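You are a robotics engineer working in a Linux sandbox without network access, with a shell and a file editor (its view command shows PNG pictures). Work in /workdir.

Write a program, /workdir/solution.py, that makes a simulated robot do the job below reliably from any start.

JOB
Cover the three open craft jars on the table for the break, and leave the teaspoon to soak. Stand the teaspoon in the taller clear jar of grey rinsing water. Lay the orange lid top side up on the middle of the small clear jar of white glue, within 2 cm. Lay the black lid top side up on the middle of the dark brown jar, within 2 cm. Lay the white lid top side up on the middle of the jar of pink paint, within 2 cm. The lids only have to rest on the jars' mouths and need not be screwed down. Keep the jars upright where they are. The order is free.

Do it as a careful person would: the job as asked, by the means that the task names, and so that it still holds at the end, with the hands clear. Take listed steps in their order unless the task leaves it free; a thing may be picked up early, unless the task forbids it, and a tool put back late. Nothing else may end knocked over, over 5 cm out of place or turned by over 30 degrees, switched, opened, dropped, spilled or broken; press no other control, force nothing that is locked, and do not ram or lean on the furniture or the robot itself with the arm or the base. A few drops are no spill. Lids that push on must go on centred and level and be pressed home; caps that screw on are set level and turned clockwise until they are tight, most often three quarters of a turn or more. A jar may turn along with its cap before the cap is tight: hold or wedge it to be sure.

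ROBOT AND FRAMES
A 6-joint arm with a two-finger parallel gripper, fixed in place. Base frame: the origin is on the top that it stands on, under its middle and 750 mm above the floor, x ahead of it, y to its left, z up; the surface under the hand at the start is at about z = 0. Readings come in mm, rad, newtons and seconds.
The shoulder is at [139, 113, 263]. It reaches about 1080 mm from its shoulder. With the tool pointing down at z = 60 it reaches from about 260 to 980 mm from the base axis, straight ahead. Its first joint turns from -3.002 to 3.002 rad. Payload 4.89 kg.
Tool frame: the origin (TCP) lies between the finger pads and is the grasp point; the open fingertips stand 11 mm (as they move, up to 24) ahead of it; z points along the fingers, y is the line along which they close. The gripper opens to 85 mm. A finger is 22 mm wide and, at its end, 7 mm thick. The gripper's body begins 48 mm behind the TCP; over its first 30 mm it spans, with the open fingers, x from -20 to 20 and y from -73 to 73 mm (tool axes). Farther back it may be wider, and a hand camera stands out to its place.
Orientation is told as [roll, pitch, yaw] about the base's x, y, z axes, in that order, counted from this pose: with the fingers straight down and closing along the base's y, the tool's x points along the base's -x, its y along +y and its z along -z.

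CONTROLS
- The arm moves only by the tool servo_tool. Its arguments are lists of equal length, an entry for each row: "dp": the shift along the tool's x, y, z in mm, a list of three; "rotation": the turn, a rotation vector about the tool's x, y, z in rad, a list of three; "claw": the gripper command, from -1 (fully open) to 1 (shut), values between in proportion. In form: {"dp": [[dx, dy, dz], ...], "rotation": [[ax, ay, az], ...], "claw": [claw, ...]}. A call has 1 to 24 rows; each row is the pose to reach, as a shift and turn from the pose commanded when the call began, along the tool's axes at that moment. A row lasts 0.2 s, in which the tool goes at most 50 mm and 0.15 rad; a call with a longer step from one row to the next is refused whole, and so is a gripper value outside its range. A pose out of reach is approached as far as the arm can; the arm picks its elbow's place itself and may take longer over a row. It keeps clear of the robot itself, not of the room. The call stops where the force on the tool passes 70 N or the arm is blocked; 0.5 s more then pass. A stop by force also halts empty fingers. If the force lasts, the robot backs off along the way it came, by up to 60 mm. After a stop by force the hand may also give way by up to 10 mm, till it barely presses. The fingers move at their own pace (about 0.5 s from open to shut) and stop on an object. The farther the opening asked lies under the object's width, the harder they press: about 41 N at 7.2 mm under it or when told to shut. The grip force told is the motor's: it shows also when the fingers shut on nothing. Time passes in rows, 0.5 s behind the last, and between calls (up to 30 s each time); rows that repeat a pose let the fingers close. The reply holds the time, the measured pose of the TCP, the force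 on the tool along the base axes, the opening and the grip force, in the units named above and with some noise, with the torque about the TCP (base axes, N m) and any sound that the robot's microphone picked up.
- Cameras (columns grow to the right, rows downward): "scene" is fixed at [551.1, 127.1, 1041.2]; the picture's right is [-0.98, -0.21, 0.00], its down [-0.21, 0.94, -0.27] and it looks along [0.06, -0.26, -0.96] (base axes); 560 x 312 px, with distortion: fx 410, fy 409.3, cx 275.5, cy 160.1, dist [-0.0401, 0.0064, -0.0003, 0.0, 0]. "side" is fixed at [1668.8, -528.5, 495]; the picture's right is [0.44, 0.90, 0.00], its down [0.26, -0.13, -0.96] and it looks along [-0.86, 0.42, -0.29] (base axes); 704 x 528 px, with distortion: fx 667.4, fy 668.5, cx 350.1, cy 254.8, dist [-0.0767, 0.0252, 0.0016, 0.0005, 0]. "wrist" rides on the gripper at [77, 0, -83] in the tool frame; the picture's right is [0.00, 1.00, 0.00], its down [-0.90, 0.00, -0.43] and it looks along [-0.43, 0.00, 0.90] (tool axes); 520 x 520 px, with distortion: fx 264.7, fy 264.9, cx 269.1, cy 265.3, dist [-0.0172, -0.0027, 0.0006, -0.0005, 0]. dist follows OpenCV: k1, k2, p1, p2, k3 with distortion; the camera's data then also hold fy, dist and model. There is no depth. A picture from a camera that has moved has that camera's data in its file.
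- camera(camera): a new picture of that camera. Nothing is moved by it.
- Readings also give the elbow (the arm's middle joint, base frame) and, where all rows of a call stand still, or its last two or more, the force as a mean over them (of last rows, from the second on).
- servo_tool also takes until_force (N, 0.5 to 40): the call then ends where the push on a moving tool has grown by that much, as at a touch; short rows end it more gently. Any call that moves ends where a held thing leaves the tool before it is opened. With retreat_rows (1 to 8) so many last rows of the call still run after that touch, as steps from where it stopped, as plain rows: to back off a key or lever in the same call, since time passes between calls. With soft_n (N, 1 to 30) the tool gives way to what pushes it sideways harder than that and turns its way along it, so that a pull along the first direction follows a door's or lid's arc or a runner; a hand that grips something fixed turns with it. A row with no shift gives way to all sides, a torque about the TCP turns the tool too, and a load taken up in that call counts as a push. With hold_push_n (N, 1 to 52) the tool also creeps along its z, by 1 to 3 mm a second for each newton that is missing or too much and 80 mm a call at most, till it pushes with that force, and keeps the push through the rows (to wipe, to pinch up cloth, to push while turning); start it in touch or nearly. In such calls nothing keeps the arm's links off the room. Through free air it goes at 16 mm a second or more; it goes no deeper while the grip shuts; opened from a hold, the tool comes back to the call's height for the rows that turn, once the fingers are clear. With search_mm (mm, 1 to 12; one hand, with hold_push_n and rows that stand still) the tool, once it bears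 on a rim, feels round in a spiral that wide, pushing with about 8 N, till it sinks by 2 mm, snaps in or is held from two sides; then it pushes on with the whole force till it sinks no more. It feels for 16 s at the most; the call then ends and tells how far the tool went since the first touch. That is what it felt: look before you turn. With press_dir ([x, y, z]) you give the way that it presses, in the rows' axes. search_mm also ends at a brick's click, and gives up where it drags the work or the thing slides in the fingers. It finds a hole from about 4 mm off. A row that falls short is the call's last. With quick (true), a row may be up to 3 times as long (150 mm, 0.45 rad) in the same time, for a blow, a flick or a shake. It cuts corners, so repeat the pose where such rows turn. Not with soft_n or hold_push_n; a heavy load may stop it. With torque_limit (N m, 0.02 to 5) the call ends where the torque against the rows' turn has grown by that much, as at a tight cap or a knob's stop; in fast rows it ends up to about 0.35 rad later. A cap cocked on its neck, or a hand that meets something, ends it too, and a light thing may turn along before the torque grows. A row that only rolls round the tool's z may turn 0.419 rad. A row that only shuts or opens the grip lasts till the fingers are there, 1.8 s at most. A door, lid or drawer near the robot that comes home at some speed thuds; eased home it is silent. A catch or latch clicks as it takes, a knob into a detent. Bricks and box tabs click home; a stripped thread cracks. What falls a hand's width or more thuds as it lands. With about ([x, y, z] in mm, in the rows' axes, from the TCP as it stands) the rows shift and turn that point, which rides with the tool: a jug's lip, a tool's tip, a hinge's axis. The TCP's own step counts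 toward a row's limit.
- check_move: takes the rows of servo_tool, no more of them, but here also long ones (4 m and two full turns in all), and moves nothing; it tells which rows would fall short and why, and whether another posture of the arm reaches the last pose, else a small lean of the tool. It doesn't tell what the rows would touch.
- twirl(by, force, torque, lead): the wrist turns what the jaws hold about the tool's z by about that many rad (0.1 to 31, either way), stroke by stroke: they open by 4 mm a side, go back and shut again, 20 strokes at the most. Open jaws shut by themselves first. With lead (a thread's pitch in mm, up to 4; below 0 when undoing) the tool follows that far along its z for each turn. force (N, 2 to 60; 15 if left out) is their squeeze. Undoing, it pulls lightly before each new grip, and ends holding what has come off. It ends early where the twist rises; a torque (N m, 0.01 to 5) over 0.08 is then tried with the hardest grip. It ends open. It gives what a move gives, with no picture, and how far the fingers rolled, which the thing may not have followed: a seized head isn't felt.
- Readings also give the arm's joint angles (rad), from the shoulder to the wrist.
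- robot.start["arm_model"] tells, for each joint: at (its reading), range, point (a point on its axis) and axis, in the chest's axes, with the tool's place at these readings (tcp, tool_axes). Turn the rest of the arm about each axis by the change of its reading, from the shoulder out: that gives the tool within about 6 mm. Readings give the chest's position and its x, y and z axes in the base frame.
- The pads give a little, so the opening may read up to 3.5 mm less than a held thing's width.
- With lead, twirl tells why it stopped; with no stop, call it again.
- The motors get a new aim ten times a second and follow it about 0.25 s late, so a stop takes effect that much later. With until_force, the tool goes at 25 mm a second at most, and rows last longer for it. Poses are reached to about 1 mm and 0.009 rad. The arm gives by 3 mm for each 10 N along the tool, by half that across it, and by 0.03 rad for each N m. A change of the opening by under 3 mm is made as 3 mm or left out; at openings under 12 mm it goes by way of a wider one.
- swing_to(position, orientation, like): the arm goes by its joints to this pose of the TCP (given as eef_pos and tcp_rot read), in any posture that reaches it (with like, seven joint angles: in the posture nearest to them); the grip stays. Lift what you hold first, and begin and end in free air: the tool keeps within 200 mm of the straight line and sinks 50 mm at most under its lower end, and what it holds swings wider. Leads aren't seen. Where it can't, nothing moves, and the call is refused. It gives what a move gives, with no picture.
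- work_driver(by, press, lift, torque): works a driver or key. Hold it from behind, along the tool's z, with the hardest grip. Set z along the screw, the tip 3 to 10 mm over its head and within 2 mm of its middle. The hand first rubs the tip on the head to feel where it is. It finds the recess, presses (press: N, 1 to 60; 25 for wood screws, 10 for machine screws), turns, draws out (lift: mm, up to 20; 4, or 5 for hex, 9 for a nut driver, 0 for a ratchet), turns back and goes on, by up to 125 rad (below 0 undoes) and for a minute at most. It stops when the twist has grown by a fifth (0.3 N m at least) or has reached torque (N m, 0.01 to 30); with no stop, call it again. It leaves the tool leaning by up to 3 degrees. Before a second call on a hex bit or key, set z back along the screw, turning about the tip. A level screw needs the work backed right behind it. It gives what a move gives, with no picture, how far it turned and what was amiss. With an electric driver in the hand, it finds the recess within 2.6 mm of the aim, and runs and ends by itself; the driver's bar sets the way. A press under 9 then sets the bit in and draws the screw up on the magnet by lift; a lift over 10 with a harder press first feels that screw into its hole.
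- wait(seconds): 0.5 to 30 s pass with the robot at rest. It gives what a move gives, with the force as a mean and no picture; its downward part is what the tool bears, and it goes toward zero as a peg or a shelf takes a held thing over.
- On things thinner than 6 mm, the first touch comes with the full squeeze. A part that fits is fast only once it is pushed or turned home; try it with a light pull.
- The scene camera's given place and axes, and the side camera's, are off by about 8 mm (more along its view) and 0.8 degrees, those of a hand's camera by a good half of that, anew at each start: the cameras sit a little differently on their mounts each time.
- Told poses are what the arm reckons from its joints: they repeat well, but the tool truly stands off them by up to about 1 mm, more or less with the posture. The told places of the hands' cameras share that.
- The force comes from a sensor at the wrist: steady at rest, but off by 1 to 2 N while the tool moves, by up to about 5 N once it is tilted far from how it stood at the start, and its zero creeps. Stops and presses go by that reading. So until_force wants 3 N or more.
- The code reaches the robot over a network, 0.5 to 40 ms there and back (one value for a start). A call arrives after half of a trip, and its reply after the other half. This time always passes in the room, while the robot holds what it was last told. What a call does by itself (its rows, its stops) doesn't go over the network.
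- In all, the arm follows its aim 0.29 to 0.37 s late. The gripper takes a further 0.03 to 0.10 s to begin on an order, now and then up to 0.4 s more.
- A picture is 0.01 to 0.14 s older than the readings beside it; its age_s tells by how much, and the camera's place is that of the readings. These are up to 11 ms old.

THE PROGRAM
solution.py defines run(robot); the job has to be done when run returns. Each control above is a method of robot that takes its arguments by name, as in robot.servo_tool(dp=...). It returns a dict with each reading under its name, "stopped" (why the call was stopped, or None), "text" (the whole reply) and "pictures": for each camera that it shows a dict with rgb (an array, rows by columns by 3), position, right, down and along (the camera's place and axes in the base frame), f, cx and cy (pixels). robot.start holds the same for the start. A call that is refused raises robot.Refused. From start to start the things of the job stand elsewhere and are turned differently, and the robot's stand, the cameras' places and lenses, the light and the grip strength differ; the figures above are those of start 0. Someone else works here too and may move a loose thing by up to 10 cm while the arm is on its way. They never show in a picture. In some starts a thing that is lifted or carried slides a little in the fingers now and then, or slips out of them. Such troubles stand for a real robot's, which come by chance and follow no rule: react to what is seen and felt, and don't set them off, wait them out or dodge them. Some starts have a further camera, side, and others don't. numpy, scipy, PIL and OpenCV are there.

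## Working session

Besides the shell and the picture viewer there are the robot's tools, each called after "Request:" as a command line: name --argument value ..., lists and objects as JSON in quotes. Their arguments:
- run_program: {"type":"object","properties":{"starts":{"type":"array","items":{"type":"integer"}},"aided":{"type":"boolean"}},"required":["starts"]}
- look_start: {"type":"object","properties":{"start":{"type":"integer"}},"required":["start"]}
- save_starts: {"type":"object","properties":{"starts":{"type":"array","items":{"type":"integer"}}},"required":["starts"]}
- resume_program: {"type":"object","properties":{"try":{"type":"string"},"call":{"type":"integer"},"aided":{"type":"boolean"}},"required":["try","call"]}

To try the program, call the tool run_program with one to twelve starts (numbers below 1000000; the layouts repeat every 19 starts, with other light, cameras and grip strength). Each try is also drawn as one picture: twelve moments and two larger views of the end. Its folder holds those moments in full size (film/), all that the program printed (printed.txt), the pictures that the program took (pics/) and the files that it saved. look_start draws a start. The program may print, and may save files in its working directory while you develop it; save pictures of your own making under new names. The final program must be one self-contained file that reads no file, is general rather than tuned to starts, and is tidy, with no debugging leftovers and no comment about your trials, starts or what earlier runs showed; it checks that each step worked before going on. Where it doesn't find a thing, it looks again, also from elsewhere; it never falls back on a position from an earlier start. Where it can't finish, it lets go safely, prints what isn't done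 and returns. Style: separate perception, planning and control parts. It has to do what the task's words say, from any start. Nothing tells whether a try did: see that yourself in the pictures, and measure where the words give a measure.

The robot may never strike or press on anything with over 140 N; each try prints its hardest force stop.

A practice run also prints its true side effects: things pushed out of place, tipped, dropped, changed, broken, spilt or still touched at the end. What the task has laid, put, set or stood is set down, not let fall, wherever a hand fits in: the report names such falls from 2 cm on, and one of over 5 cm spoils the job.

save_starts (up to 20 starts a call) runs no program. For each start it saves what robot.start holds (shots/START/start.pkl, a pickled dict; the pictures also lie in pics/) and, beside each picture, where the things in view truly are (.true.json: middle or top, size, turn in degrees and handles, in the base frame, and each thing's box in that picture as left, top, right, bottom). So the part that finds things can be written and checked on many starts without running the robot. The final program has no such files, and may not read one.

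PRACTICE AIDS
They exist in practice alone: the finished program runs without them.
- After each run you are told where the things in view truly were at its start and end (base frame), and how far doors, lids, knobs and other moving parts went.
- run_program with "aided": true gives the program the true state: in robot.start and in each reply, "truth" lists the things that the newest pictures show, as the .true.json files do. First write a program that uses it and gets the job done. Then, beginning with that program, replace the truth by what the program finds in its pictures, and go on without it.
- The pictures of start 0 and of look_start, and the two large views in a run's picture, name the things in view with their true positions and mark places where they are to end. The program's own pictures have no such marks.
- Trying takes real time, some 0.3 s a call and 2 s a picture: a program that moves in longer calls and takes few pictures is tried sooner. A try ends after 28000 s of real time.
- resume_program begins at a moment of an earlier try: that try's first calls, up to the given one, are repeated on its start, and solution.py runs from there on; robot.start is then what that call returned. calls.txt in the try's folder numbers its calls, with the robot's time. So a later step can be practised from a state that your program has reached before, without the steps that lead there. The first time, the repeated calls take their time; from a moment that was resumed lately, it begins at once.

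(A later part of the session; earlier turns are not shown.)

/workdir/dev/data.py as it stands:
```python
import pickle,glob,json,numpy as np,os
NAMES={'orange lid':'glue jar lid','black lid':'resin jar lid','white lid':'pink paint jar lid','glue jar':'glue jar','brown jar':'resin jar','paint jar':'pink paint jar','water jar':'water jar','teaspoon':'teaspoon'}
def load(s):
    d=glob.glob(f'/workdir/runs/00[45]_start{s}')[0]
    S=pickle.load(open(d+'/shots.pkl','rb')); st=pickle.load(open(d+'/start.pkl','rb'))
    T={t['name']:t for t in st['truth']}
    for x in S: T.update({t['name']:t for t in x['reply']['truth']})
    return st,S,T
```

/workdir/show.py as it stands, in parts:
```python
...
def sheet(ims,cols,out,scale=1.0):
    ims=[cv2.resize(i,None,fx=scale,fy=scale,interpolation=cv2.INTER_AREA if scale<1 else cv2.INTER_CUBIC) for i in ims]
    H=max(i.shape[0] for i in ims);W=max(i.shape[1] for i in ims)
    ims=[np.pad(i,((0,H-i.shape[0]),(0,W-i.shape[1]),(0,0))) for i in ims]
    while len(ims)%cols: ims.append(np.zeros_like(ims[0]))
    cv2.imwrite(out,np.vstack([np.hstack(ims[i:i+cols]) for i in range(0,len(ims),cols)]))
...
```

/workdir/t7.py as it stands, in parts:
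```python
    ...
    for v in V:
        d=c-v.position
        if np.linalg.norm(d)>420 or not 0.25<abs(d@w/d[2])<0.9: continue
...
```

View /workdir/view/s.png

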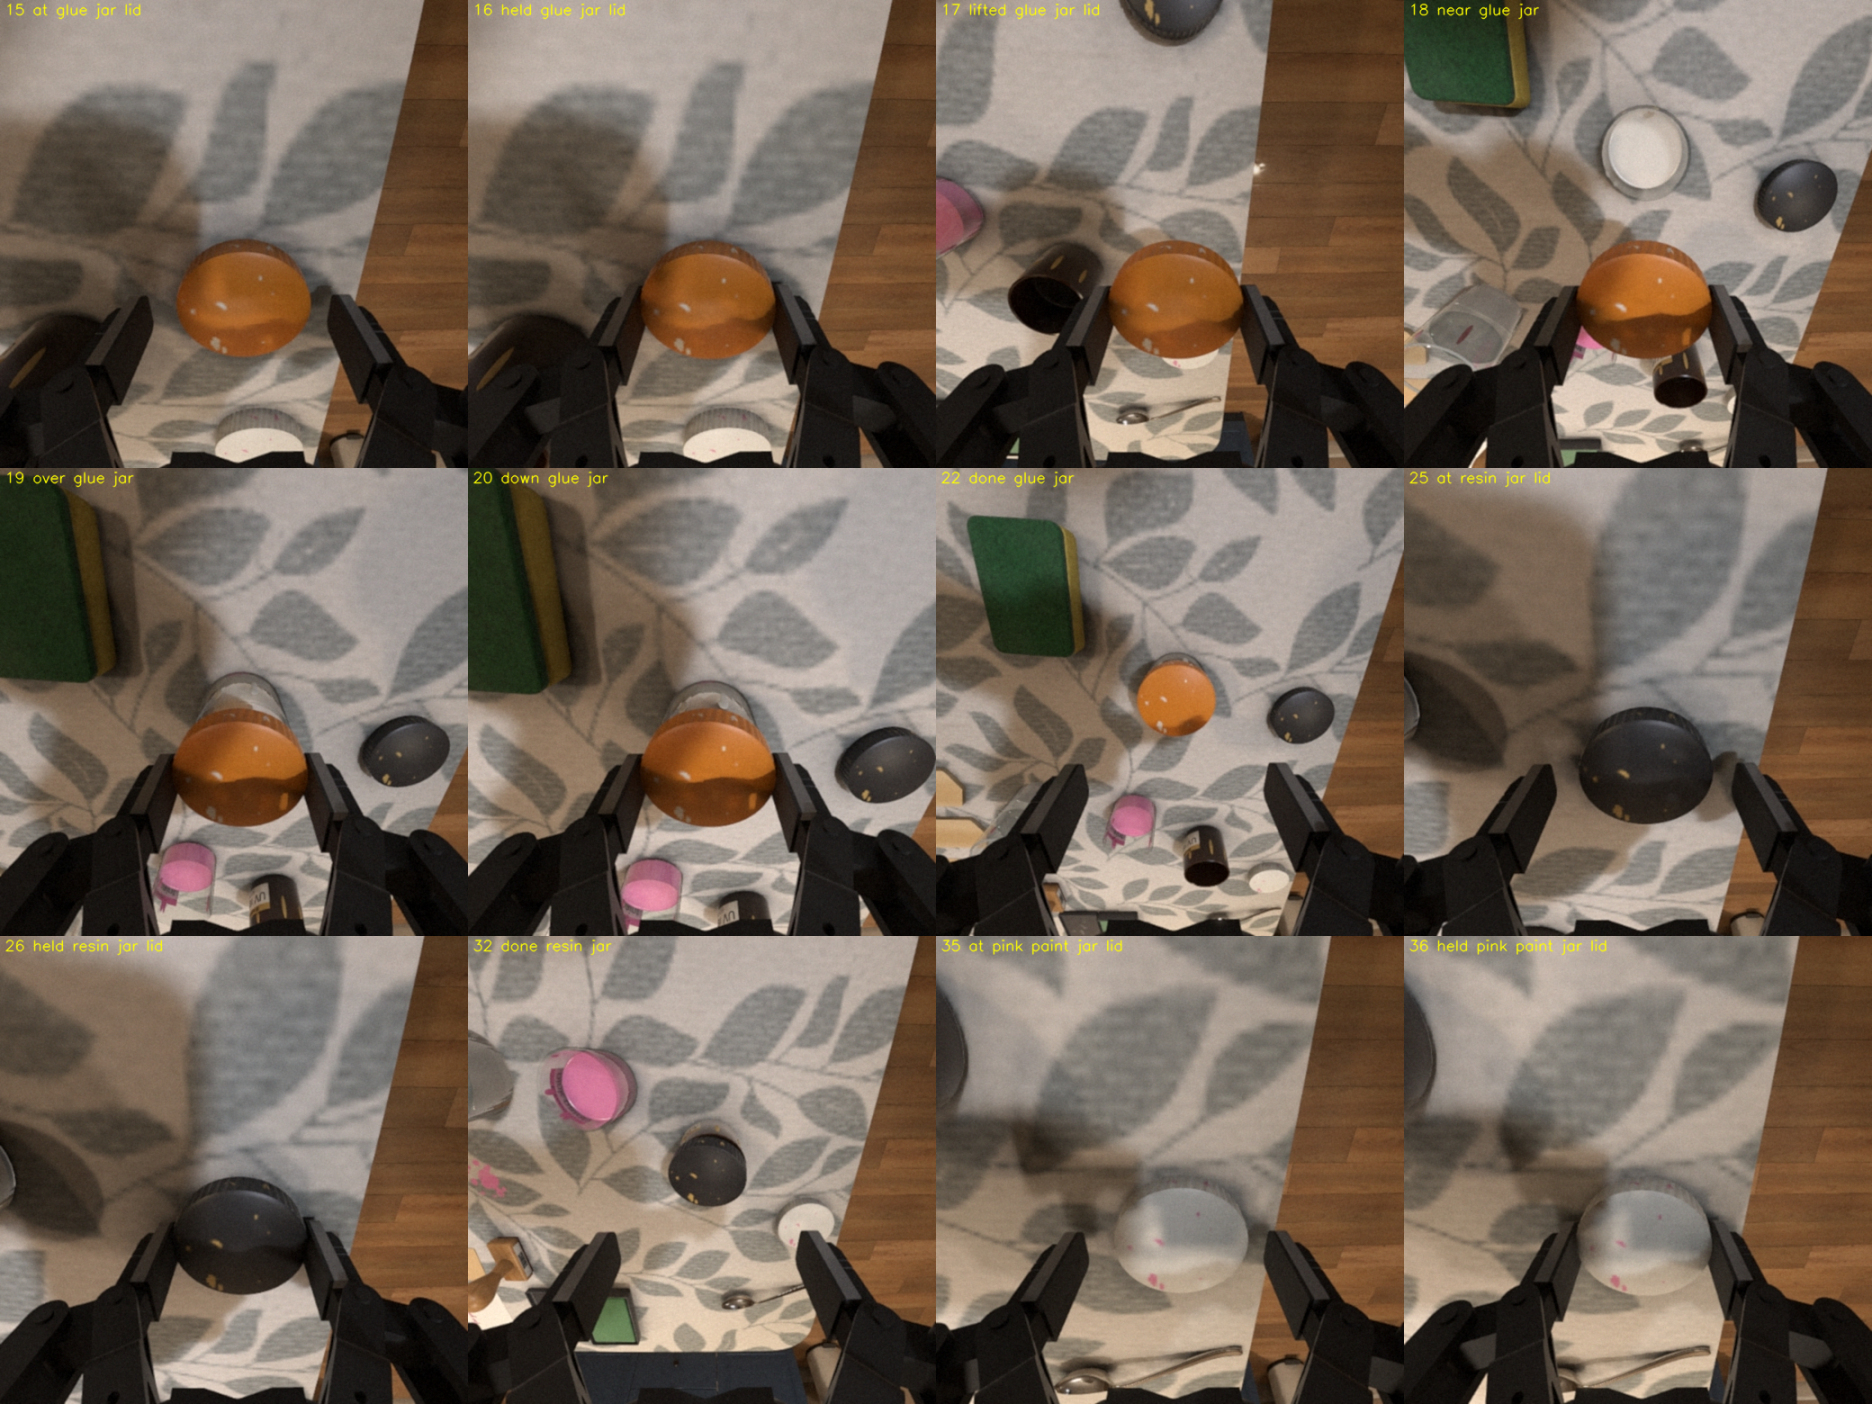

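```bash
mkdir -p /workdir/src && cd /workdir && cat > src/a_head.py <<'EOF'
"""Cover three craft jars with their lids and stand a teaspoon in the rinsing water.

Perception finds the things in pictures of the wrist camera, planning chooses
grasps and routes that the arm can reach without touching anything else, and
control carries them out, checking each step by sight and touch.

Lengths are in mm and angles in rad.  A pose is a 4 x 4 matrix, and most
functions also take stacks of them.  A lid's frame lies in the middle of its
open underside, a jar's in the middle of its foot, and the spoon's on the table
under its middle, with x towards the bowl.
"""
import itertools
from functools import cached_property
from typing import NamedTuple

import cv2
import numpy as np
from scipy import ndimage, optimize
from scipy.spatial.transform import Rotation


# ----------------------------------------------------------------------------
# Geometry
# ----------------------------------------------------------------------------

X, Y, UP = np.eye(3)
FLAT = X + Y
DOWN = np.diag([-1.0, 1.0, -1.0, 1.0])      # the tool with its fingers straight down
DEGREE = np.pi / 180
inverse = np.linalg.inv


def dot(a, b):
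    return np.sum(a * b, axis=-1)


def length(v):
    return np.linalg.norm(v, axis=-1)


def unit(v):
    return v / np.maximum(length(v), 1e-9)[..., None]


def along(axis, amounts):
    return np.multiply.outer(amounts, axis)


def shift(vector):
    vector = np.asarray(vector, float)
    pose = np.tile(np.eye(4), vector.shape[:-1] + (1, 1))
    pose[..., :3, 3] = vector
    return pose


def turn(rotation_vector):
    vector = np.array(rotation_vector, float)
    pose = np.tile(np.eye(4), vector.shape[:-1] + (1, 1))
    pose[..., :3, :3] = Rotation.from_rotvec(vector.reshape(-1, 3)).as_matrix().reshape(vector.shape + (3,))
    return pose


def about(axis, angles):
    return turn(along(axis, angles))


def place(pose):
    return pose[..., :3, 3]


def heading(pose, axis):
    """The direction of one of a pose's own axes."""
    return pose[..., :3, :3] @ axis


def rotation(pose):
    vectors = Rotation.from_matrix(pose[..., :3, :3].reshape(-1, 3, 3)).as_rotvec()
    return vectors.reshape(pose.shape[:-2] + (3,))


def slope(pose):
    """The angle between a pose's z axis and the vertical."""
    return np.arccos(np.clip(pose[..., 2, 2], -1, 1))


def carry(pose, points):
    return points @ np.swapaxes(pose[..., :3, :3], -1, -2) + pose[..., None, :3, 3]


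def raised(pose, heights):
    return shift(along(UP, heights)) @ pose


def moved_to(pose, position):
    return shift(position - place(pose)) @ pose


def between(first, second, fractions):
    step = inverse(first) @ second
    return first @ shift(along(place(step), fractions)) @ turn(along(rotation(step), fractions))


def combinations(*values):
    """Every combination of the given values, as one flat array for each."""
    return [grid.ravel() for grid in np.meshgrid(*values, indexing="ij")]


def circle(radii, height, count=72):
    angles = np.linspace(0, 2 * np.pi, count, endpoint=False)
    return along(np.column_stack([np.cos(angles), np.sin(angles), 0 * angles]), radii) + height * UP


# ----------------------------------------------------------------------------
# What the things and the hand look like
# ----------------------------------------------------------------------------

class Round(NamedTuple):
    radius: float
    height: float
    rings: tuple        # radius and height of each circle that shows as an edge
    tint: tuple         # ranges of brightness, redness and blueness against the tablecloth
    sure: float         # the share of its edges that has to be seen


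LID_RADIUS, LID_HEIGHT = 31.5, 14.0
LID_PROFILE = ((31.5, 0.0), (31.5, 11.0), (30.7, 13.0), (29.0, 14.0))
LID_EDGE = ((31.3, 11.5),)
JAR_HEIGHT = 50.0
FILLED_JAR = ((27.0, 21.0), (28.3, JAR_HEIGHT))
SEAT_HEIGHT = 43.0                          # of a lid's underside when it sits over a jar's mouth
WATER_FLOOR = 7.0

ROUND = {
    "orange lid": Round(LID_RADIUS, LID_HEIGHT, LID_EDGE, ((0.35, 1.1), (0.25, 1.0), (-0.9, -0.3)), 0.5),
    "black lid": Round(LID_RADIUS, LID_HEIGHT, LID_EDGE, ((0.15, 0.5), (-0.15, 0.15), (-0.12, 0.2)), 0.55),
    "white lid": Round(LID_RADIUS, LID_HEIGHT, LID_EDGE, ((0.7, 1.6), (-0.1, 0.12), (-0.14, 0.12)), 0.55),
    "glue jar": Round(29.0, JAR_HEIGHT, FILLED_JAR, ((0.55, 1.6), (-0.08, 0.15), (-0.2, 0.08)), 0.36),
    "brown jar": Round(29.0, JAR_HEIGHT, ((28.5, JAR_HEIGHT),), ((0.0, 0.2), (-0.1, 1.5), (-1.0, 0.05)), 0.5),
    "paint jar": Round(29.0, JAR_HEIGHT, FILLED_JAR, ((0.45, 1.2), (0.2, 0.9), (0.08, 0.45)), 0.33),
    "water jar": Round(37.0, 80.0, ((34.3, 42.0), (36.5, 80.0)), ((0.45, 0.95), (-0.12, 0.1), (-0.1, 0.1)), 0.33),
}
JAR_OF = {"orange lid": "glue jar", "black lid": "brown jar", "white lid": "paint jar"}
WATER, SPOON = "water jar", "teaspoon"

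SPOON_SHAPE = np.array([                    # station along the spoon, half width, height of its edge
    (-70, 1.5, 2.0), (-68, 3.6, 2.0), (-64, 4.3, 2.2), (-48, 4.1, 3.5), (-36, 3.9, 5.0), (-24, 3.5, 7.5),
    (-10, 3.0, 11.2), (6, 2.5, 13.5), (15, 2.3, 14.0), (20, 3.0, 13.0), (23, 5.0, 11.5), (26, 7.8, 10.5),
    (30, 10.8, 10.5), (35, 13.1, 10.5), (40, 14.1, 10.5), (45, 14.4, 10.5), (50, 14.0, 10.5), (55, 12.9, 10.5),
    (60, 10.9, 10.5), (65, 8.2, 10.5), (68, 5.2, 10.5), (70, 2.0, 10.5)])
BOWL, SPOON_TIP = 46.0, 70.0

LENS = np.array([77.0, 0.0, -83.0])         # the wrist camera's nominal place on the tool
WIDE = 85.0
PAD_HALF_WIDTH, PAD_THICKNESS = 11.0, 7.0


def spoon_spine(stations):
    return along(X, stations) + along(UP, np.interp(stations, SPOON_SHAPE[:, 0], SPOON_SHAPE[:, 2]))


def fingertip(opening):
    """How far the fingertips stand ahead of the TCP: they swing on an arc as they open."""
    def rise(width):
        return 1 - np.sqrt(1 - ((width / 2 - 5) / 57) ** 2)
    return 24.0 - 13.0 * rise(opening) / rise(WIDE)

EOF
cat > src/b_view.py <<'EOF'

# ----------------------------------------------------------------------------
# Perception: pictures
# ----------------------------------------------------------------------------

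class Grid:
    """A regular raster over the table."""

    def __init__(self, points, margin, step):
        points = np.reshape(points, (-1, 3))[:, :2]
        self.low, self.step = points.min(0) - margin, step
        self.shape = tuple(np.ceil((points.max(0) + margin - self.low) / step).astype(int).tolist()[::-1])

    def point(self, row, column):
        return along(X, self.low[0] + self.step * column) + along(Y, self.low[1] + self.step * row)

    def cell(self, points):
        """Row and column of the points, not rounded."""
        return np.moveaxis((points[..., 1::-1] - self.low[::-1]) / self.step, -1, 0)

    def points(self):
        return self.point(*np.indices(self.shape))


class View:
    """A wrist picture, freed of distortion, with the hand and its load masked out."""

    def __init__(self, picture, tool, opening, mount, load=None):
        self.lens = np.array([[picture["f"], 0, picture["cx"]],
                              [0, picture.get("fy", picture["f"]), picture["cy"]], [0, 0, 1]])
        distortion = np.array(picture.get("dist", np.zeros(5)), float)
        maps = cv2.initUndistortRectifyMap(self.lens, distortion, None, self.lens,
                                           picture["rgb"].shape[1::-1], cv2.CV_32FC1)
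        self.rgb = np.float32(cv2.remap(picture["rgb"], *maps, cv2.INTER_CUBIC, borderMode=cv2.BORDER_REPLICATE) / 255)
        axes = np.column_stack([picture[key] for key in ("right", "down", "along")])
        self.told = shift(picture["position"]) @ turn(Rotation.from_matrix(axes).as_rotvec())
        self.tool, self.opening, self.load = tool, opening, load
        self.remount(mount)

    def remount(self, mount):
        """Correct the camera's told pose by the error of its mount."""
        self.camera = self.told @ mount
        self.free = np.pad(np.ones(np.subtract(self.rgb.shape[:2], 4), np.uint8), 2)
        half, tip = self.opening / 2, fingertip(self.opening)
        pad = [(x, half + y, tip + z) for x in (-12, 12) for y in (-1, 9) for z in (1, -40)]
        link = [(x, y, z) for x in (-20, 20) for y, z in ((half - 1, tip - 38), (half + 26, tip - 38), (8, -66), (76, -66))]
        body = [(x, y, z) for x in (-20, 20) for y in (0, 40) for z in (-46, -66)]
        parts = [np.multiply(part, (1, side, 1)) for part in (pad, link, body) for side in (1, -1)]
        for part in parts + ([] if self.load is None else [self.load]):
            corners = np.int32(np.rint(self.project(carry(self.tool, part))))
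            cv2.fillConvexPoly(self.free, cv2.convexHull(corners), 0)

    def project(self, points):
        local = (points - place(self.camera)) @ (self.camera[:3, :3] @ self.lens.T)
        return np.clip(local[..., :2] / np.maximum(local[..., 2:], 1.0), -9999, 9999)

    def read(self, image, pixels):
        """The image's values at the pixels, and which of these are in free sight."""
        flat = np.float32(pixels).reshape(-1, 2)
        rows = np.pad(flat, ((0, -len(flat) % 256), (0, 0))).reshape(-1, 256, 2)
        values = cv2.remap(image, rows, None, cv2.INTER_LINEAR).reshape(rows.size // 2, -1)
        seen = cv2.remap(self.free, rows, None, cv2.INTER_NEAREST).ravel() > 0
        return values[:len(flat)].reshape(pixels.shape[:-1] + (-1,)), seen[:len(flat)].reshape(pixels.shape[:-1])

    def colours(self, points):
        values, seen = self.read(self.rgb, self.project(points))
        return values[seen]

    def sees(self, points, slant=1.1):
        """Whether most of the points are in sight, from steeply enough above."""
        ray = place(self.camera) - points.mean(0)
        return length(ray * FLAT) < slant * ray[2] and len(self.colours(points)) > 0.6 * len(points)

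    def from_above(self, grid, height, image=None, slant=1.1):
        """The picture laid onto a level plane, and where on it the picture holds."""
        corner = np.r_[grid.low, height] - place(self.camera)
        warp = self.lens @ self.camera[:3, :3].T @ np.column_stack([grid.step * X, grid.step * Y, corner])
        near = np.zeros(grid.shape, np.uint8)
        nadir = np.rint(-corner[:2] / grid.step).astype(int).tolist()
        cv2.circle(near, nadir, int(max(-slant * corner[2] / grid.step, 0)), 1, -1)
        flat, free = (cv2.warpPerspective(source, warp, grid.shape[::-1], flags=way | cv2.WARP_INVERSE_MAP)
                      for source, way in ((self.rgb if image is None else image, cv2.INTER_LINEAR),
                                          (self.free, cv2.INTER_NEAREST)))
        return flat, (free & near) > 0

    @cached_property
    def level(self):
        return log_level(self.rgb)

    @cached_property
    def edges(self):
        return edge_field(self.level, 0.02)

    @cached_property
    def relative(self):
        """The colours against the light ground of the tablecloth nearby."""
        grey = self.rgb.mean(-1)
        pale = (np.ptp(self.rgb, axis=-1) < 0.4 * self.rgb.max(-1)) & (self.free > 0)
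        pale &= grey >= np.percentile(grey[pale], 60) if pale.any() else True
        cast = np.median(self.rgb[pale] / (grey[pale, None] + 1e-3), axis=0) if pale.any() else 1.0
        ground = ndimage.percentile_filter(cv2.resize(grey, None, fx=0.125, fy=0.125, interpolation=cv2.INTER_AREA), 80, 15)
        ground = np.maximum(cv2.resize(blur(ground, 2), grey.shape[::-1]), 0.5 * np.percentile(grey, 90))
        return np.float32(self.rgb / cast / (ground[..., None] + 1e-3))

    @cached_property
    def cloth(self):
        """Where the picture has the pale, nearly grey colours of the tablecloth."""
        colour = blur(self.relative, 1.0)
        return np.uint8((np.ptp(colour, axis=-1) < 0.25 * colour.max(-1)) & (colour.mean(-1) > 0.36))


def blur(image, sigma):
    return cv2.GaussianBlur(image, (0, 0), sigma)


def erode(mask, size):
    return cv2.erode(np.uint8(mask), np.ones((size, size)), borderValue=0) > 0


def log_level(colour):
    return np.log(blur(colour, 0.8) + 0.08)


def edge_field(level, faint):
    """Edge directions as doubled angles; their length nears one where the contrast is well over faint."""
    gx, gy = (cv2.Sobel(level, cv2.CV_32F, *order, scale=1 / 8) for order in ((1, 0), (0, 1)))
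    xx, yy, xy = (cv2.transform(product, np.full((1, 3), 1 / 3)) for product in (gx * gx, gy * gy, gx * gy))
    return np.dstack([xx - yy, 2 * xy]) / (xx + yy + faint ** 2)[..., None]


def vertex(before, at, after):
    """Where a parabola through three samples peaks, counted from the middle one."""
    return 0.5 * (before - after) / np.minimum(before - 2 * at + after, -1e-9)


def peaks(score, spacing, count):
    rows, columns = np.nonzero((score == ndimage.maximum_filter(score, spacing)) & (score > 0))
    order = np.argsort(-score[rows, columns])[:count]
    return zip(rows[order], columns[order])


# ----------------------------------------------------------------------------
# Perception: the camera's mount
# ----------------------------------------------------------------------------

def match_pattern(views, reach, half=16):
    """Pairs of table points at which two views show the same patch of the cloth's pattern."""
    grid = Grid([place(view.camera) for view in views], 300, 1.5)
    flats = []
    for view in views:
        grey, seen = view.from_above(grid, 0.0, view.level.mean(-1), slant=1.0)
        cloth = view.from_above(grid, 0.0, view.cloth)[0] > 0
        usable = erode(cloth, 2 * half + 1) & erode(seen, 2 * (half + reach) + 1)
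        flats.append((grey - blur(grey, 6), usable[::24, ::24]))
    for (i, (first, in_first)), (j, (second, in_second)) in itertools.combinations(enumerate(flats), 2):
        for row, column in 24 * np.argwhere(in_first & in_second):
            patch, field = (image[row - size:row + size + 1, column - size:column + size + 1]
                            for image, size in ((first, half), (second, half + reach)))
            score = cv2.matchTemplate(field, patch, cv2.TM_CCOEFF_NORMED)
            r, c = np.unravel_index(score.argmax(), score.shape)
            if score[r, c] > 0.8 and 0 < min(r, c) and max(r, c) < 2 * reach:
                yield (i, j), (grid.point(row, column),
                               grid.point(row + r - reach + vertex(*score[r - 1:r + 2, c]),
                                          column + c - reach + vertex(*score[r, c - 1:c + 2])))


def calibrate(views):
    """The error of the camera's mount that makes the views agree on the tablecloth; None if they share too little."""
    def mount(values):
        return shift(values[:3]) @ turn(values[3:] / 500)

    def gaps(values):
        cameras = told @ mount(values)
        rays = (cameras[pairs, :3, :3] @ local[..., None])[..., 0]
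        origins = place(cameras)[pairs]
        hits = origins - rays * (origins[..., 2:] / rays[..., 2:])
        return np.r_[(hits[:, 0] - hits[:, 1])[:, :2].ravel(), values / 30]

    told, values = np.array([view.told for view in views]), np.zeros(6)
    for reach in (14, 4):
        for view in views:
            view.remount(mount(values))
        matches = list(match_pattern(views, reach))
        if len(matches) < 30:
            return None
        pairs, points = map(np.array, zip(*matches))
        cameras = (told @ mount(values))[pairs]
        local = ((points - place(cameras))[..., None, :] @ cameras[..., :3, :3])[..., 0, :]
        for loss, scale in (("soft_l1", 1.0), ("cauchy", 0.4)):
            values = optimize.least_squares(gaps, values, loss=loss, f_scale=scale).x
    for view in views:
        view.remount(mount(values))
    return mount(values)

EOF
cat > ld.py <<'EOF'
import sys,pickle,time,glob,json; sys.path.insert(0,'/workdir/dev')
for _f in sorted(glob.glob('/workdir/src/[a-y]_*.py')): exec(compile(open(_f).read(),_f,'exec'))
np.set_printoptions(precision=2,suppress=True,linewidth=200)
from data import *; from show import sheet
def tool_of(r):
    T=shift(r['eef_pos']); T[:3,:3]=Rotation.from_euler('xyz',r['tcp_rot']).as_matrix(); return T@DOWN
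try: M=pickle.load(open('/workdir/mounts2.pkl','rb'))
except Exception: M={}
def mk(x,m): 
    v=View(x['pic'],tool_of(x['last']),x['last']['grip_width'],m); v.tag=x['tag']; return v
def views(s):
    st,S,T=load(s)
    return st,[mk(x,M.get(s,np.eye(4))) for x in S],T
def u8(im): return (np.clip(im[:,:,::-1],0,1)*255).astype(np.uint8).copy()
EOF
cat > t2.py <<'EOF'
from ld import *
old=pickle.load(open('mounts.pkl','rb')); ims=[]
for s in range(19,38):
    st,V,T=views(s); t=time.time(); S=[v for v in V if v.tag=='survey']
    m=calibrate(S); t=time.time()-t; m2=calibrate(V); M[s]=m2
    f=lambda m: np.r_[place(m),rotation(m)*1e3]
    print(s,f(m),f(m)-old[s]*[1,1,1,1e3,1e3,1e3],f(m2)-f(m),round(t,1))
    if s<27: im=u8(V[s%9].relative*0.7); im[V[s%9].cloth==0,2]=255; ims.append(im)
pickle.dump(M,open('mounts2.pkl','wb')); sheet(ims,4,'view/s.png',0.9)
EOF
python3 t2.py
```

```text
19 [-1.71  3.78  1.33 -6.64 -5.27 -3.04] [ 0.05 -0.09  0.02 -0.31 -0.06  0.06] [-0.41 -0.42 -0.11 -0.88  0.72  0.16] 1.6
20 [-2.97 -1.21 -1.22  0.39 -1.22 -1.62] [ 0.1   0.14 -0.    0.36 -0.2   0.08] [-0.16 -0.48 -0.11 -1.06  0.4   0.08] 1.6
21 [ 6.16 -2.11 -9.01 -0.04  0.32  3.24] [-0.1   0.16 -0.08  0.25  0.18  0.01] [-0.06  0.17  0.26  0.19  0.29  0.5 ] 1.7
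22 [-5.3   0.39  7.92  2.22 -1.75 -5.62] [-0.05  0.24  0.04  0.37  0.14 -0.24] [-0.27  0.   -0.23  0.25  0.69  0.49] 1.5
23 [ 1.23  2.56 -1.12  1.78 -0.34 12.94] [-0.11  0.13  0.02  0.25  0.24  0.  ] [-0.44 -0.02  0.07 -0.16  0.79 -0.1 ] 1.6
24 [ 5.39  3.53 -1.41  0.82 -0.09 -7.52] [ 0.05  0.36 -0.05  0.87 -0.1  -0.06] [-0.68  0.07 -0.03  0.16  1.07 -0.24] 1.5
25 [-3.43  5.3  -4.38 -7.32  5.03 -5.77] [-0.02  0.15  0.02  0.23  0.09  0.03] [ 0.37 -0.22  0.07 -0.75 -0.34  0.71] 1.6
26 [-4.06  1.12  5.62 10.47 -7.94 -5.44] [ 0.04  0.19  0.02  0.32 -0.02 -0.  ] [-0.31 -0.2   0.1  -0.58  0.67  0.15] 1.6
27 [ 1.79 -0.2  -2.61 -2.22  0.99  7.32] [-0.05  0.11  0.05  0.17  0.19  0.06] [-0.48 -0.38  0.1  -1.12  1.23  0.48] 1.6
28 [-4.56 -0.36  5.62 -1.97 -3.7  -0.99] [ 0.07  0.05  0.    0.15 -0.13 -0.  ] [-0.29 -0.71 -0.21 -1.6   0.59 -0.02] 1.7
29 [-0.9   0.58 -2.23 -3.73  2.8   8.57] [ 0.02  0.03 -0.05  0.05  0.08  0.13] [-0.39 -0.09  0.15 -0.64  0.9   0.2 ] 1.4
30 [ 0.49  1.21 -1.02 -3.27 -5.95 -2.74] [-0.17 -0.09  0.02 -0.52  0.4   0.  ] [-0.52  0.02  0.26 -0.36  0.96  0.04] 1.5
31 [ 2.46  2.54 -4.99  6.19 -2.15  0.52] [-0.01  0.15  0.02  0.28  0.04  0.02] [ 0.02 -0.21 -0.06 -0.48  0.02  0.17] 1.4
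32 [ 1.87 -5.51 -7.83 -3.64 -0.94 -0.59] [ 0.16  0.01  0.04 -0.06 -0.33 -0.13] [-0.52 -0.91 -0.22 -1.95  0.92 -0.18] 1.5
33 [ 4.61  1.98  6.05 -1.81  0.64 -6.5 ] [-0.08  0.38 -0.09  0.91  0.26 -0.02] [ 0.62 -0.1   0.03 -0.09 -0.71  0.98] 1.6
34 [ -2.62  -1.56  10.94 -10.22   0.57 -16.11] [ 0.04  0.08  0.07 -0.01 -0.16  0.32] [-0.89 -0.31 -0.07 -0.78  1.56 -0.45] 1.5
35 [ 5.48  1.17  3.09 -2.34  0.42  2.04] [ 0.01 -0.    0.01  0.06  0.06  0.09] [ 0.32 -0.98 -0.06 -2.17 -0.48  0.06] 1.6
36 [-1.57 -0.99 -4.79 -5.19  6.4  -5.7 ] [-0.36 -0.04  0.06 -0.34  0.8  -0.03] [-0.1  -0.53  0.29 -1.83  0.47  0.6 ] 1.5
37 [-3.33  4.99 -9.63 -3.73  1.37 -4.  ] [ 0.04 -0.03 -0.   -0.16 -0.04  0.07] [ 0.32  0.17  0.33  0.04 -0.51  0.33] 1.5
```

View /workdir/view/s.png

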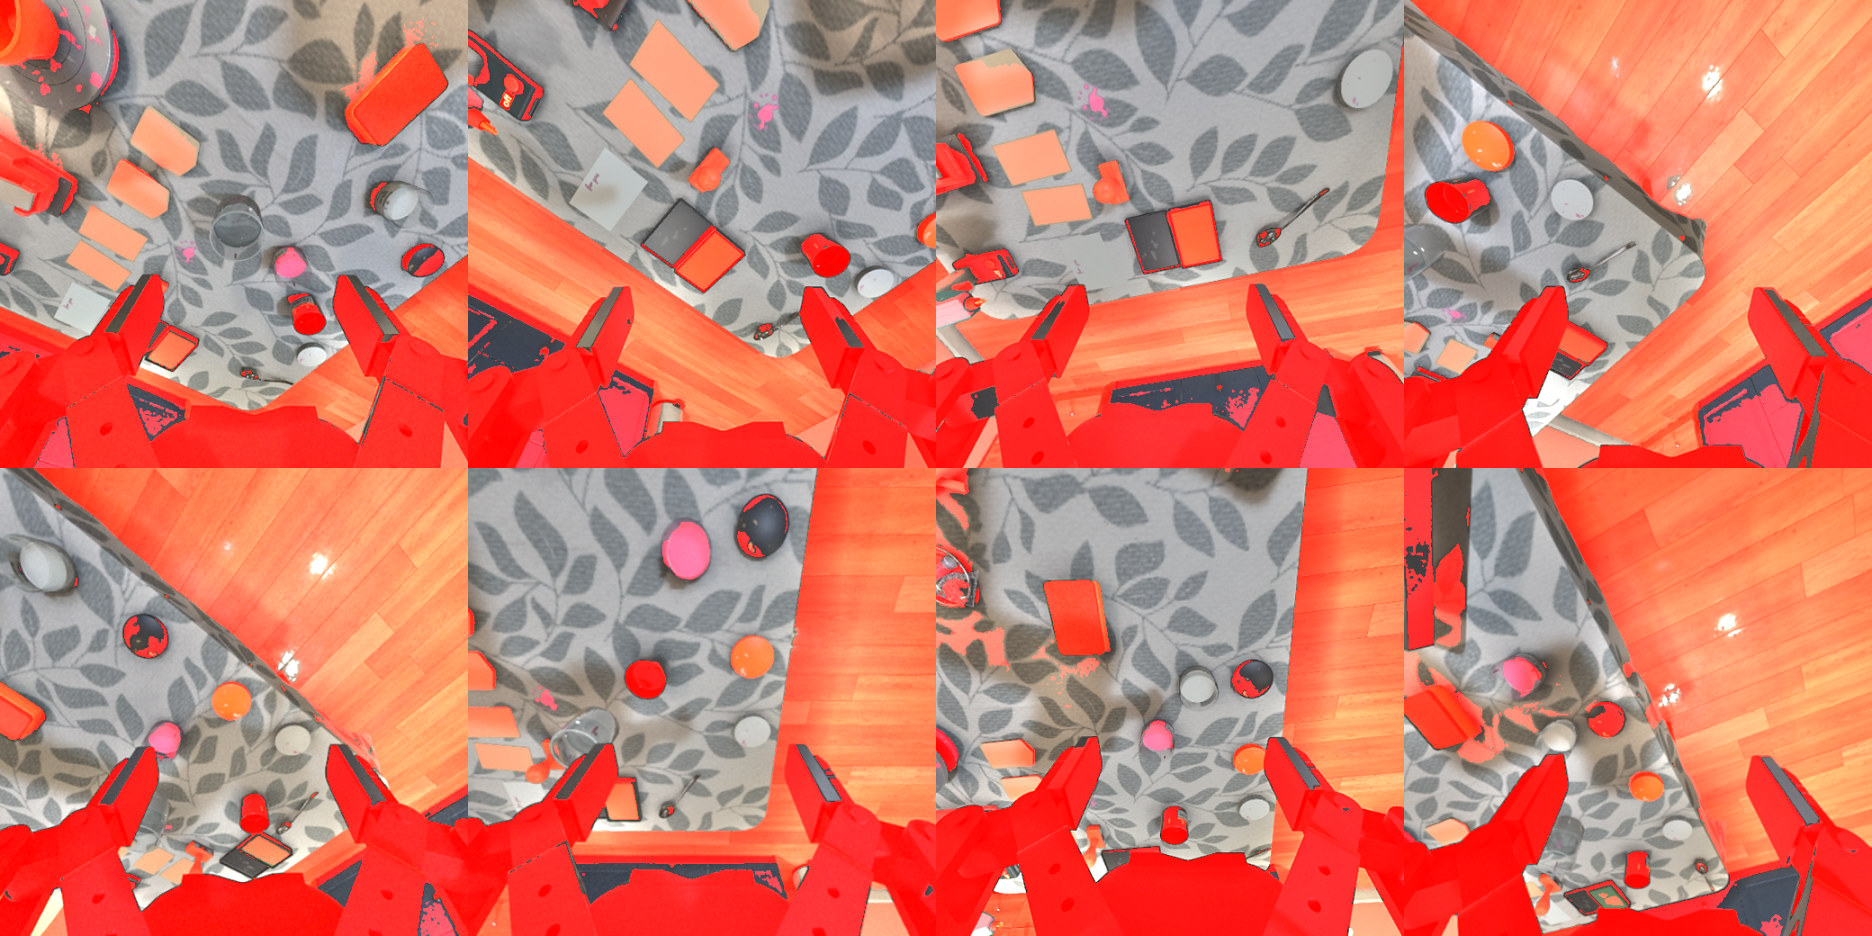

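```bash
cd /workdir && cat > src/c_find.py <<'EOF'

# ----------------------------------------------------------------------------
# Perception: outlines
# ----------------------------------------------------------------------------

class Outline:
    """Closed curves on a thing that show as edges; of a solid's curves only the outermost parts count."""

    def __init__(self, curves, solid=False):
        self.curves, self.solid = np.array(curves), solid
        self.points = self.curves.reshape(-1, 3)

    def trace(self, view, poses):
        """The outline's pixels and outward normals in a view."""
        pixels = view.project(carry(poses, self.points)).reshape(poses.shape[:-2] + self.curves.shape[:2] + (2,))
        normals = unit(np.roll(pixels, -1, -2) - np.roll(pixels, 1, -2))[..., ::-1] * (1, -1)
        normals *= np.sign(dot(normals, pixels - pixels.mean(-2, keepdims=True)).sum(-1))[..., None, None]
        if self.solid:
            outermost = dot(pixels, normals[..., :1, :, :]).argmax(-2)[..., None, :, None]
            pixels, normals = (np.take_along_axis(values, outermost, -3) for values in (pixels, normals))
        return (values.reshape(poses.shape[:-2] + (-1, 2)) for values in (pixels, normals))

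    def support(self, views, poses):
        """The share of the outline that lies on edges of its own direction."""
        total = weight = 0.0
        for view in views:
            pixels, normals = self.trace(view, poses)
            field, seen = view.read(view.edges, pixels)
            nx, ny = np.moveaxis(normals, -1, 0)
            total += ((field[..., 0] * (nx * nx - ny * ny) + field[..., 1] * 2 * nx * ny) * seen).mean(-1)
            weight += seen.mean(-1)
        return total / np.maximum(weight, 0.5)

    def best(self, views, poses):
        scores = np.concatenate([self.support(views, part) for part in np.array_split(poses, len(poses) // 500 + 1)])
        return poses[scores.argmax()]

    def snap(self, views, pose, freedom, swell=1.0):
        """Fit the outline to the edges nearest to it.

        freedom holds the likely errors of the pose along and about its own axes,
        swell that of the outline's size in pixels.
        """
        def posed(values):
            step = values[..., :6] * freedom
            return pose @ shift(step[..., :3]) @ turn(step[..., 3:])

        values = np.zeros(7)
        for reach in (4.0, 3.0, 2.0, 2.0):
            slopes, gaps, weights = [], [], []
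            for view in views:
                pixels, normals = self.trace(view, posed(values + np.vstack([np.zeros(7), 0.01 * np.eye(7)[:6]])))
                gap, weight = nearest_edges(view, pixels[0] + normals[0] * swell * values[6], normals[0], reach)
                slopes.append(np.column_stack([dot(pixels[1:] - pixels[0], normals[0]).T / 0.01, np.full(len(gap), swell)]))
                gaps.append(gap)
                weights.append(weight)
            slopes, gaps, weights = map(np.concatenate, (slopes, gaps, weights))
            step = np.zeros(7)
            for _ in range(6):
                trusted = slopes.T * weights / (1 + ((gaps - slopes @ step) / (0.3 * reach)) ** 2)
                step = np.linalg.solve(trusted @ slopes + np.eye(7), trusted @ gaps - values)
            values += step
        return posed(values)


def nearest_edges(view, pixels, normals, reach, pitch=0.5):
    """How far along each normal the next clear edge lies, and how clear it is."""
    offsets = np.arange(-reach - 2 * pitch, reach + 2.5 * pitch, pitch)
    level, seen = view.read(view.level, pixels[:, None] + normals[:, None] * offsets[:, None])
    contrast = length(level[:, 2:] - level[:, :-2]) / (2 * pitch)
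    before, at, after = contrast[:, :-2], contrast[:, 1:-1], contrast[:, 2:]
    crest = np.sqrt(at) * (at >= before) * (at >= after) * np.exp(-0.5 * (offsets[2:-2] / reach) ** 2)
    chosen = np.arange(len(pixels)), crest.argmax(1)
    gap = offsets[2:-2][chosen[1]] + pitch * np.clip(vertex(before[chosen], at[chosen], after[chosen]), -1, 1)
    return gap, seen.all(1) * (crest[chosen] > 0) * at[chosen] ** 2 / (at[chosen] ** 2 + 0.04 ** 2)


def spoon_curve():
    stations = np.r_[-70, -68, -64:20:3.0, 20:68:1.5, 68, 70]
    side = along(Y, np.interp(stations, SPOON_SHAPE[:, 0], SPOON_SHAPE[:, 1]))
    return np.vstack([spoon_spine(stations) - side, (spoon_spine(stations) + side)[::-1]])


OUTLINE = {name: Outline([circle(*ring) for ring in kind.rings]) for name, kind in ROUND.items()}
OUTLINE.update(dict.fromkeys(JAR_OF, Outline([circle(*ring) for ring in LID_PROFILE], solid=True)))
OUTLINE[SPOON] = Outline([spoon_curve()])


# ----------------------------------------------------------------------------
# Perception: finding the things
# ----------------------------------------------------------------------------

def ring_support(views, grid, radius, height):
    """For a level circle round each cell, the share of it that the views show as an edge."""
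    fields = np.zeros(grid.shape + (3,), np.float32)
    for view in views:
        colour, seen = view.from_above(grid, height)
        fields += np.dstack([edge_field(log_level(colour), 0.015 * grid.step), np.ones_like(seen)]) * erode(seen, 5)[..., None]
    reach = int(radius / grid.step) + 3
    x, y = np.meshgrid(*[np.arange(-reach, reach + 1)] * 2)
    ring, angle = np.exp(-2 * (np.hypot(x, y) - radius / grid.step) ** 2), 2 * np.arctan2(y, x)
    cos, sin, seen = (cv2.filter2D(field, -1, ring * factor / ring.sum(), borderType=cv2.BORDER_CONSTANT)
                      for field, factor in zip(cv2.split(fields), (np.cos(angle), np.sin(angle), 1)))
    return (cos + sin) / np.maximum(seen, 1.0)


def tint(views, points, centre):
    """Brightness, redness and blueness at the points, against the tablecloth round the centre."""
    surroundings = centre * FLAT + circle(np.linspace(42, 85, 8), 0.0, 36)
    tints = []
    for view in views:
        cloth = view.colours(surroundings)
        cloth = cloth[np.ptp(cloth, axis=1) < 0.4 * cloth.max(1)]
        if len(cloth) >= 20 and view.sees(points):
            ground = np.median(cloth[cloth.sum(1) >= np.percentile(cloth.sum(1), 65)], axis=0)
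            red, green, blue = colour = np.median(view.colours(points), axis=0) / ground + 1e-3
            tints.append((colour.mean(), (red - green) / colour.mean(), (blue - green) / colour.mean()))
    return np.median(tints, axis=0) if tints else None


def off_colour(views, name, pose):
    """How far the middle of a round thing at this pose is from the colour that it should have."""
    radius, height = ROUND[name].rings[0]
    middle = circle(radius * np.linspace(0.2, 0.75, 5), height, 24).reshape(-1, 3)
    seen = tint(views, carry(pose, middle), place(pose))
    return np.inf if seen is None else np.abs(seen - np.clip(seen, *np.transpose(ROUND[name].tint))).sum()


def find_round(views, name, grid, taken=(), base=0.0):
    """The pose and score of the likeliest level lid or jar of this name, away from the taken places."""
    kind = ROUND[name]
    support = np.mean([ring_support(views, grid, radius, base + height) for radius, height in kind.rings], axis=0)
    found = [(None, 0.0)]
    for row, column in peaks(support, 9, 14):
        pose = shift(grid.point(row, column) + base * UP)
        if all(length((place(pose) - other) * FLAT) > 40 for other in taken):
            found.append((pose, support[row, column] - 2 * off_colour(views, name, pose)))
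    return max(found, key=lambda entry: entry[1])


def dark_spots(views, grid, count):
    """The places that most look like the spoon's bowl: a small dark patch with lighter ground round it."""
    total, weight = np.zeros((2,) + grid.shape, np.float32)
    for view in views:
        grey, seen = view.from_above(grid, 10.0, np.minimum(view.relative.mean(-1), 0.7))
        total += grey * seen
        weight += seen
    grey = (total + 0.007) / (weight + 0.01)
    size = 2 * int(20 / grid.step) + 1
    grey = blur(grey, 4 / grid.step)
    hollow = cv2.morphologyEx(grey, cv2.MORPH_BLACKHAT, cv2.getStructuringElement(cv2.MORPH_ELLIPSE, (size, size)))
    return [grid.point(*cell) for cell in peaks(blur(hollow, 5 / grid.step), size // 2, count)]


def find_spoon(views, grid, count):
    """The pose and score of the likeliest spoon that lies on the table."""
    outline, found = OUTLINE[SPOON], [(None, 0.0)]
    dx, dy, yaw = combinations([-5, 0, 5], [-2, 0, 2], np.arange(0, 360, 2) * DEGREE)
    coarse = about(UP, yaw) @ shift(along(X, dx - BOWL) + along(Y, dy))
    dx, dy, yaw = combinations(np.arange(-6, 7, 1.5), np.arange(-3, 4), np.arange(-4, 5) * 0.7 * DEGREE)
    fine = shift(along(X, dx) + along(Y, dy)) @ about(UP, yaw)
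    for spot in dark_spots(views, grid, count):
        near = sorted((view for view in views if view.sees(spot + circle(30.0, 10.0))),
                      key=lambda view: length(place(view.camera) - spot))[:4]
        if near:
            pose = outline.best(near, outline.best(near[:2], shift(spot) @ coarse) @ fine)
            found.append((pose, outline.support(near, pose)))
    DEBUG[:] = found
    return max(found, key=lambda entry: entry[1])
DEBUG=[]
EOF
cat > t4.py <<'EOF'
from ld import *
E={n:[] for n in NAMES}; TI={n:[] for n in NAMES}
for s in range(19,38):
    st,V,T=views(s); S=[v for v in V if v.tag=='survey']
    g=Grid([place(v.camera) for v in S],250,1.5); t=time.time(); line=f'{s} '
    for n in ROUND:
        c=np.array(T[NAMES[n]]['centre'])*FLAT
        p,sc=find_round(S,n,g); p2,sc2=find_round(S,n,g,[c])
        line+=f"{n[:5]} {sc:.2f}{'' if p is not None and length(place(p)-c)<4 else '!!'}/{sc2:.2f} "
        C=[v for v in V if v.tag==NAMES[n]]
        p,sc=find_round(C,n,Grid(c,130,1.5))
        if p is None or length(place(p)-c)>4: print('close fail',s,n,sc); continue
        q=OUTLINE[n].snap(C,p,(3,3,0,0,0,0)); q2=OUTLINE[n].snap([v for v in V if v.sees(c+circle(30.,20.),0.8)],q,(3,3,0,0,0,0))
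        E[n].append(np.r_[s,(place(q)-c)[:2],(place(q)-place(q2))[:2],sc,OUTLINE[n].support(C,q)])
    t1=time.time()-t; t=time.time()
    tt=T['teaspoon']; c=np.array(tt['centre'])*FLAT
    p,sc=find_spoon(S,g,25); k=[i for i,d in enumerate(DEBUG) if d[0] is p]; others=max(d[1] for d in DEBUG[1:] if length(place(d[0])-c)>25)
    line+=f"| spoon {sc:.2f}/{others:.2f} rank {k} err {length(place(p)-c):.1f}"
    t2=time.time()-t
    C=[v for v in V if v.tag=='teaspoon']; p,sc=find_spoon(C,Grid(c,170,1.5),6); q=OUTLINE[SPOON].snap(C,p,(3,3,0,0,0,.05),0.5)
    e=inverse(shift(c)@about(UP,tt['yaw']*DEGREE))@q
    print(line,f'close {sc:.2f}',place(e)[:2],round(rotation(e)[2]/DEGREE,1),round(t1,1),round(t2,1))
for n,e in E.items():
    if e: e=np.array(e); print(n,'err rms',e[:,1:3].std(0),'vs multi',e[:,3:5].std(0),abs(e[:,3:5]).max(0),'score',e[:,5].min().round(2),'support',e[:,6].min().round(2),e[:,6].mean().round(2))
EOF
python3 t4.py
```

```text
19 orang 0.90/0.14 black 0.90/0.56 white 0.92/0.62 glue  0.60/0.10 brown 0.93/0.45 paint 0.55/0.29 water 0.54/0.32 | spoon 0.80/0.57 rank [9] err 0.7 close 0.81 [0.31 0.35] 0.8 4.7 1.2
20 orang 0.90/0.01 black 0.90/0.54 white 0.91/0.64 glue  0.63/0.36 brown 0.92/0.42 paint 0.59/0.32 water 0.61/0.31 | spoon 0.64/0.61 rank [15] err 3.4 close 0.66 [1.6  0.73] 0.1 4.0 1.2
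21 orang 0.89/0.27 black 0.89/0.56 white 0.80/0.53 glue  0.52/0.09 brown 0.87/0.43 paint 0.57/0.24 water 0.51/0.30 | spoon 0.71/0.53 rank [13] err 2.9 close 0.67 [-4.29 -2.21] -0.9 4.3 1.1
22 orang 0.90/0.31 black 0.90/0.45 white 0.90/0.57 glue  0.63/0.32 brown 0.90/0.00 paint 0.61/0.28 water 0.60/0.07 | spoon 0.70/0.55 rank [5] err 2.5 close 0.65 [-4.03  0.34] 0.2 5.1 1.6
23 orang 0.89/0.45 black 0.90/0.39 white 0.89/0.61 glue  0.64/0.29 brown 0.89/0.13 paint 0.61/0.44 water 0.58/0.22 | spoon 0.69/0.53 rank [2] err 2.3 close 0.61 [ 0.75 -0.07] 0.4 3.9 1.5
24 orang 0.88/0.33 black 0.88/0.37 white 0.88/0.59 glue  0.59/0.32 brown 0.90/0.21 paint 0.59/0.52 water 0.54/0.23 | spoon 0.67/0.52 rank [2] err 1.0 close 0.75 [-0.09  0.89] -0.1 3.8 1.5
25 orang 0.89/0.04 black 0.88/0.42 white 0.90/0.59 glue  0.60/0.31 brown 0.94/0.20 paint 0.57/0.33 water 0.57/0.30 | spoon 0.73/0.62 rank [5] err 1.2 close 0.64 [-2.28 -1.84] -2.1 4.3 1.2
26 orang 0.88/0.32 black 0.85/0.32 white 0.91/0.61 glue  0.59/0.32 brown 0.89/0.27 paint 0.62/0.47 water 0.53/0.22 | spoon 0.74/0.58 rank [6] err 0.5 close 0.66 [ 0.27 -1.28] 1.0 5.2 1.5
27 orang 0.89/0.23 black 0.90/0.29 white 0.92/0.65 glue  0.61/0.33 brown 0.92/0.22 paint 0.61/0.19 water 0.53/0.26 | spoon 0.74/0.59 rank [12] err 4.1 close 0.69 [ 2.01 -0.57] 0.9 5.1 1.4
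28 orang 0.89/0.22 black 0.89/0.55 white 0.88/0.56 glue  0.56/0.09 brown 0.93/0.44 paint 0.60/0.24 water 0.55/0.32 | spoon 0.69/0.60 rank [19] err 1.5 close 0.75 [ 0.51 -0.27] -0.5 4.6 1.4
29 orang 0.89/0.41 black 0.90/0.35 white 0.89/0.62 glue  0.61/0.28 brown 0.93/0.12 paint 0.61/0.50 water 0.56/0.21 | spoon 0.77/0.51 rank [3] err 2.8 close 0.75 [ 0.79 -1.24] -0.2 4.1 1.6
close fail 30 glue jar 0.42896682024002075
30 orang 0.89/0.09 black 0.89/0.39 white 0.91/0.65 glue  0.68/0.27 brown 0.93/0.00 paint 0.65/0.23 water 0.56/0.43 | spoon 0.70/0.62 rank [6] err 1.7 close 0.64 [-0.01 -0.29] -0.4 4.3 1.4
31 orang 0.89/0.42 black 0.88/0.43 white 0.90/0.60 glue  0.55/0.28 brown 0.93/0.29 paint 0.60/0.49 water 0.56/0.22 | spoon 0.69/0.69 rank [5] err 0.9 close 0.72 [ 1.68 -0.12] 0.1 5.6 1.6
32 orang 0.89/0.43 black 0.91/0.49 white 0.92/0.65 glue  0.74/0.41 brown 0.89/0.42 paint 0.62/0.24 water 0.51/0.28 | spoon 0.76/0.55 rank [9] err 1.4 close 0.69 [ 2.47 -0.73] 0.5 5.0 1.5
33 orang 0.89/0.38 black 0.88/0.34 white 0.91/0.60 glue  0.68/0.35 brown 0.85/0.00 paint 0.66/0.30 water 0.56/0.22 | spoon 0.83/0.56 rank [6] err 2.9 close 0.53 [90.7  -9.01] 164.0 4.6 1.6
34 orang 0.88/0.43 black 0.88/0.39 white 0.89/0.66 glue  0.74/0.29 brown 0.85/0.00 paint 0.59/0.53 water 0.51/0.23 | spoon 0.71/0.51 rank [4] err 2.9 close 0.56 [83.65 13.29] -166.5 4.2 1.6
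35 orang 0.89/0.40 black 0.90/0.33 white 0.92/0.62 glue  0.63/0.29 brown 0.93/0.00 paint 0.58/0.29 water 0.53/0.22 | spoon 0.64/0.60 rank [7] err 5.1 close 0.67 [1.46 1.41] 0.3 5.3 1.7
36 orang 0.90/0.42 black 0.90/0.41 white 0.89/0.53 glue  0.61/0.28 brown 0.96/0.00 paint 0.63/0.33 water 0.60/0.29 | spoon 0.64/0.56 rank [2] err 3.8 close 0.68 [ 1.08 -0.88] -0.2 5.2 1.5
37 orang 0.88/0.43 black 0.87/0.43 white 0.92/0.70 glue  0.69/0.37 brown 0.88/0.33 paint 0.62/0.33 water 0.55/0.27 | spoon 0.77/0.64 rank [8] err 0.9 close 0.52 [-6.49  0.08] 1.5 3.9 1.3
orange lid err rms [0.64 0.81] vs multi [0.08 0.2 ] [0.21 0.48] score 0.9 support 0.92 0.94
black lid err rms [0.64 0.71] vs multi [0.13 0.17] [0.28 0.52] score 0.89 support 0.92 0.96
white lid err rms [0.6  0.79] vs multi [0.13 0.12] [0.45 0.2 ] score 0.82 support 0.91 0.95
glue jar err rms [0.84 0.93] vs multi [0.46 0.48] [1.14 1.4 ] score 0.49 support 0.57 0.67
brown jar err rms [0.75 0.73] vs multi [0.28 0.25] [0.71 0.7 ] score 0.98 support 0.98 0.99
paint jar err rms [0.63 0.86] vs multi [0.51 0.36] [1.2 1. ] score 0.5 support 0.5 0.68
water jar err rms [0.57 0.65] vs multi [0.2  0.36] [0.83 1.38] score 0.58 support 0.64 0.74
```

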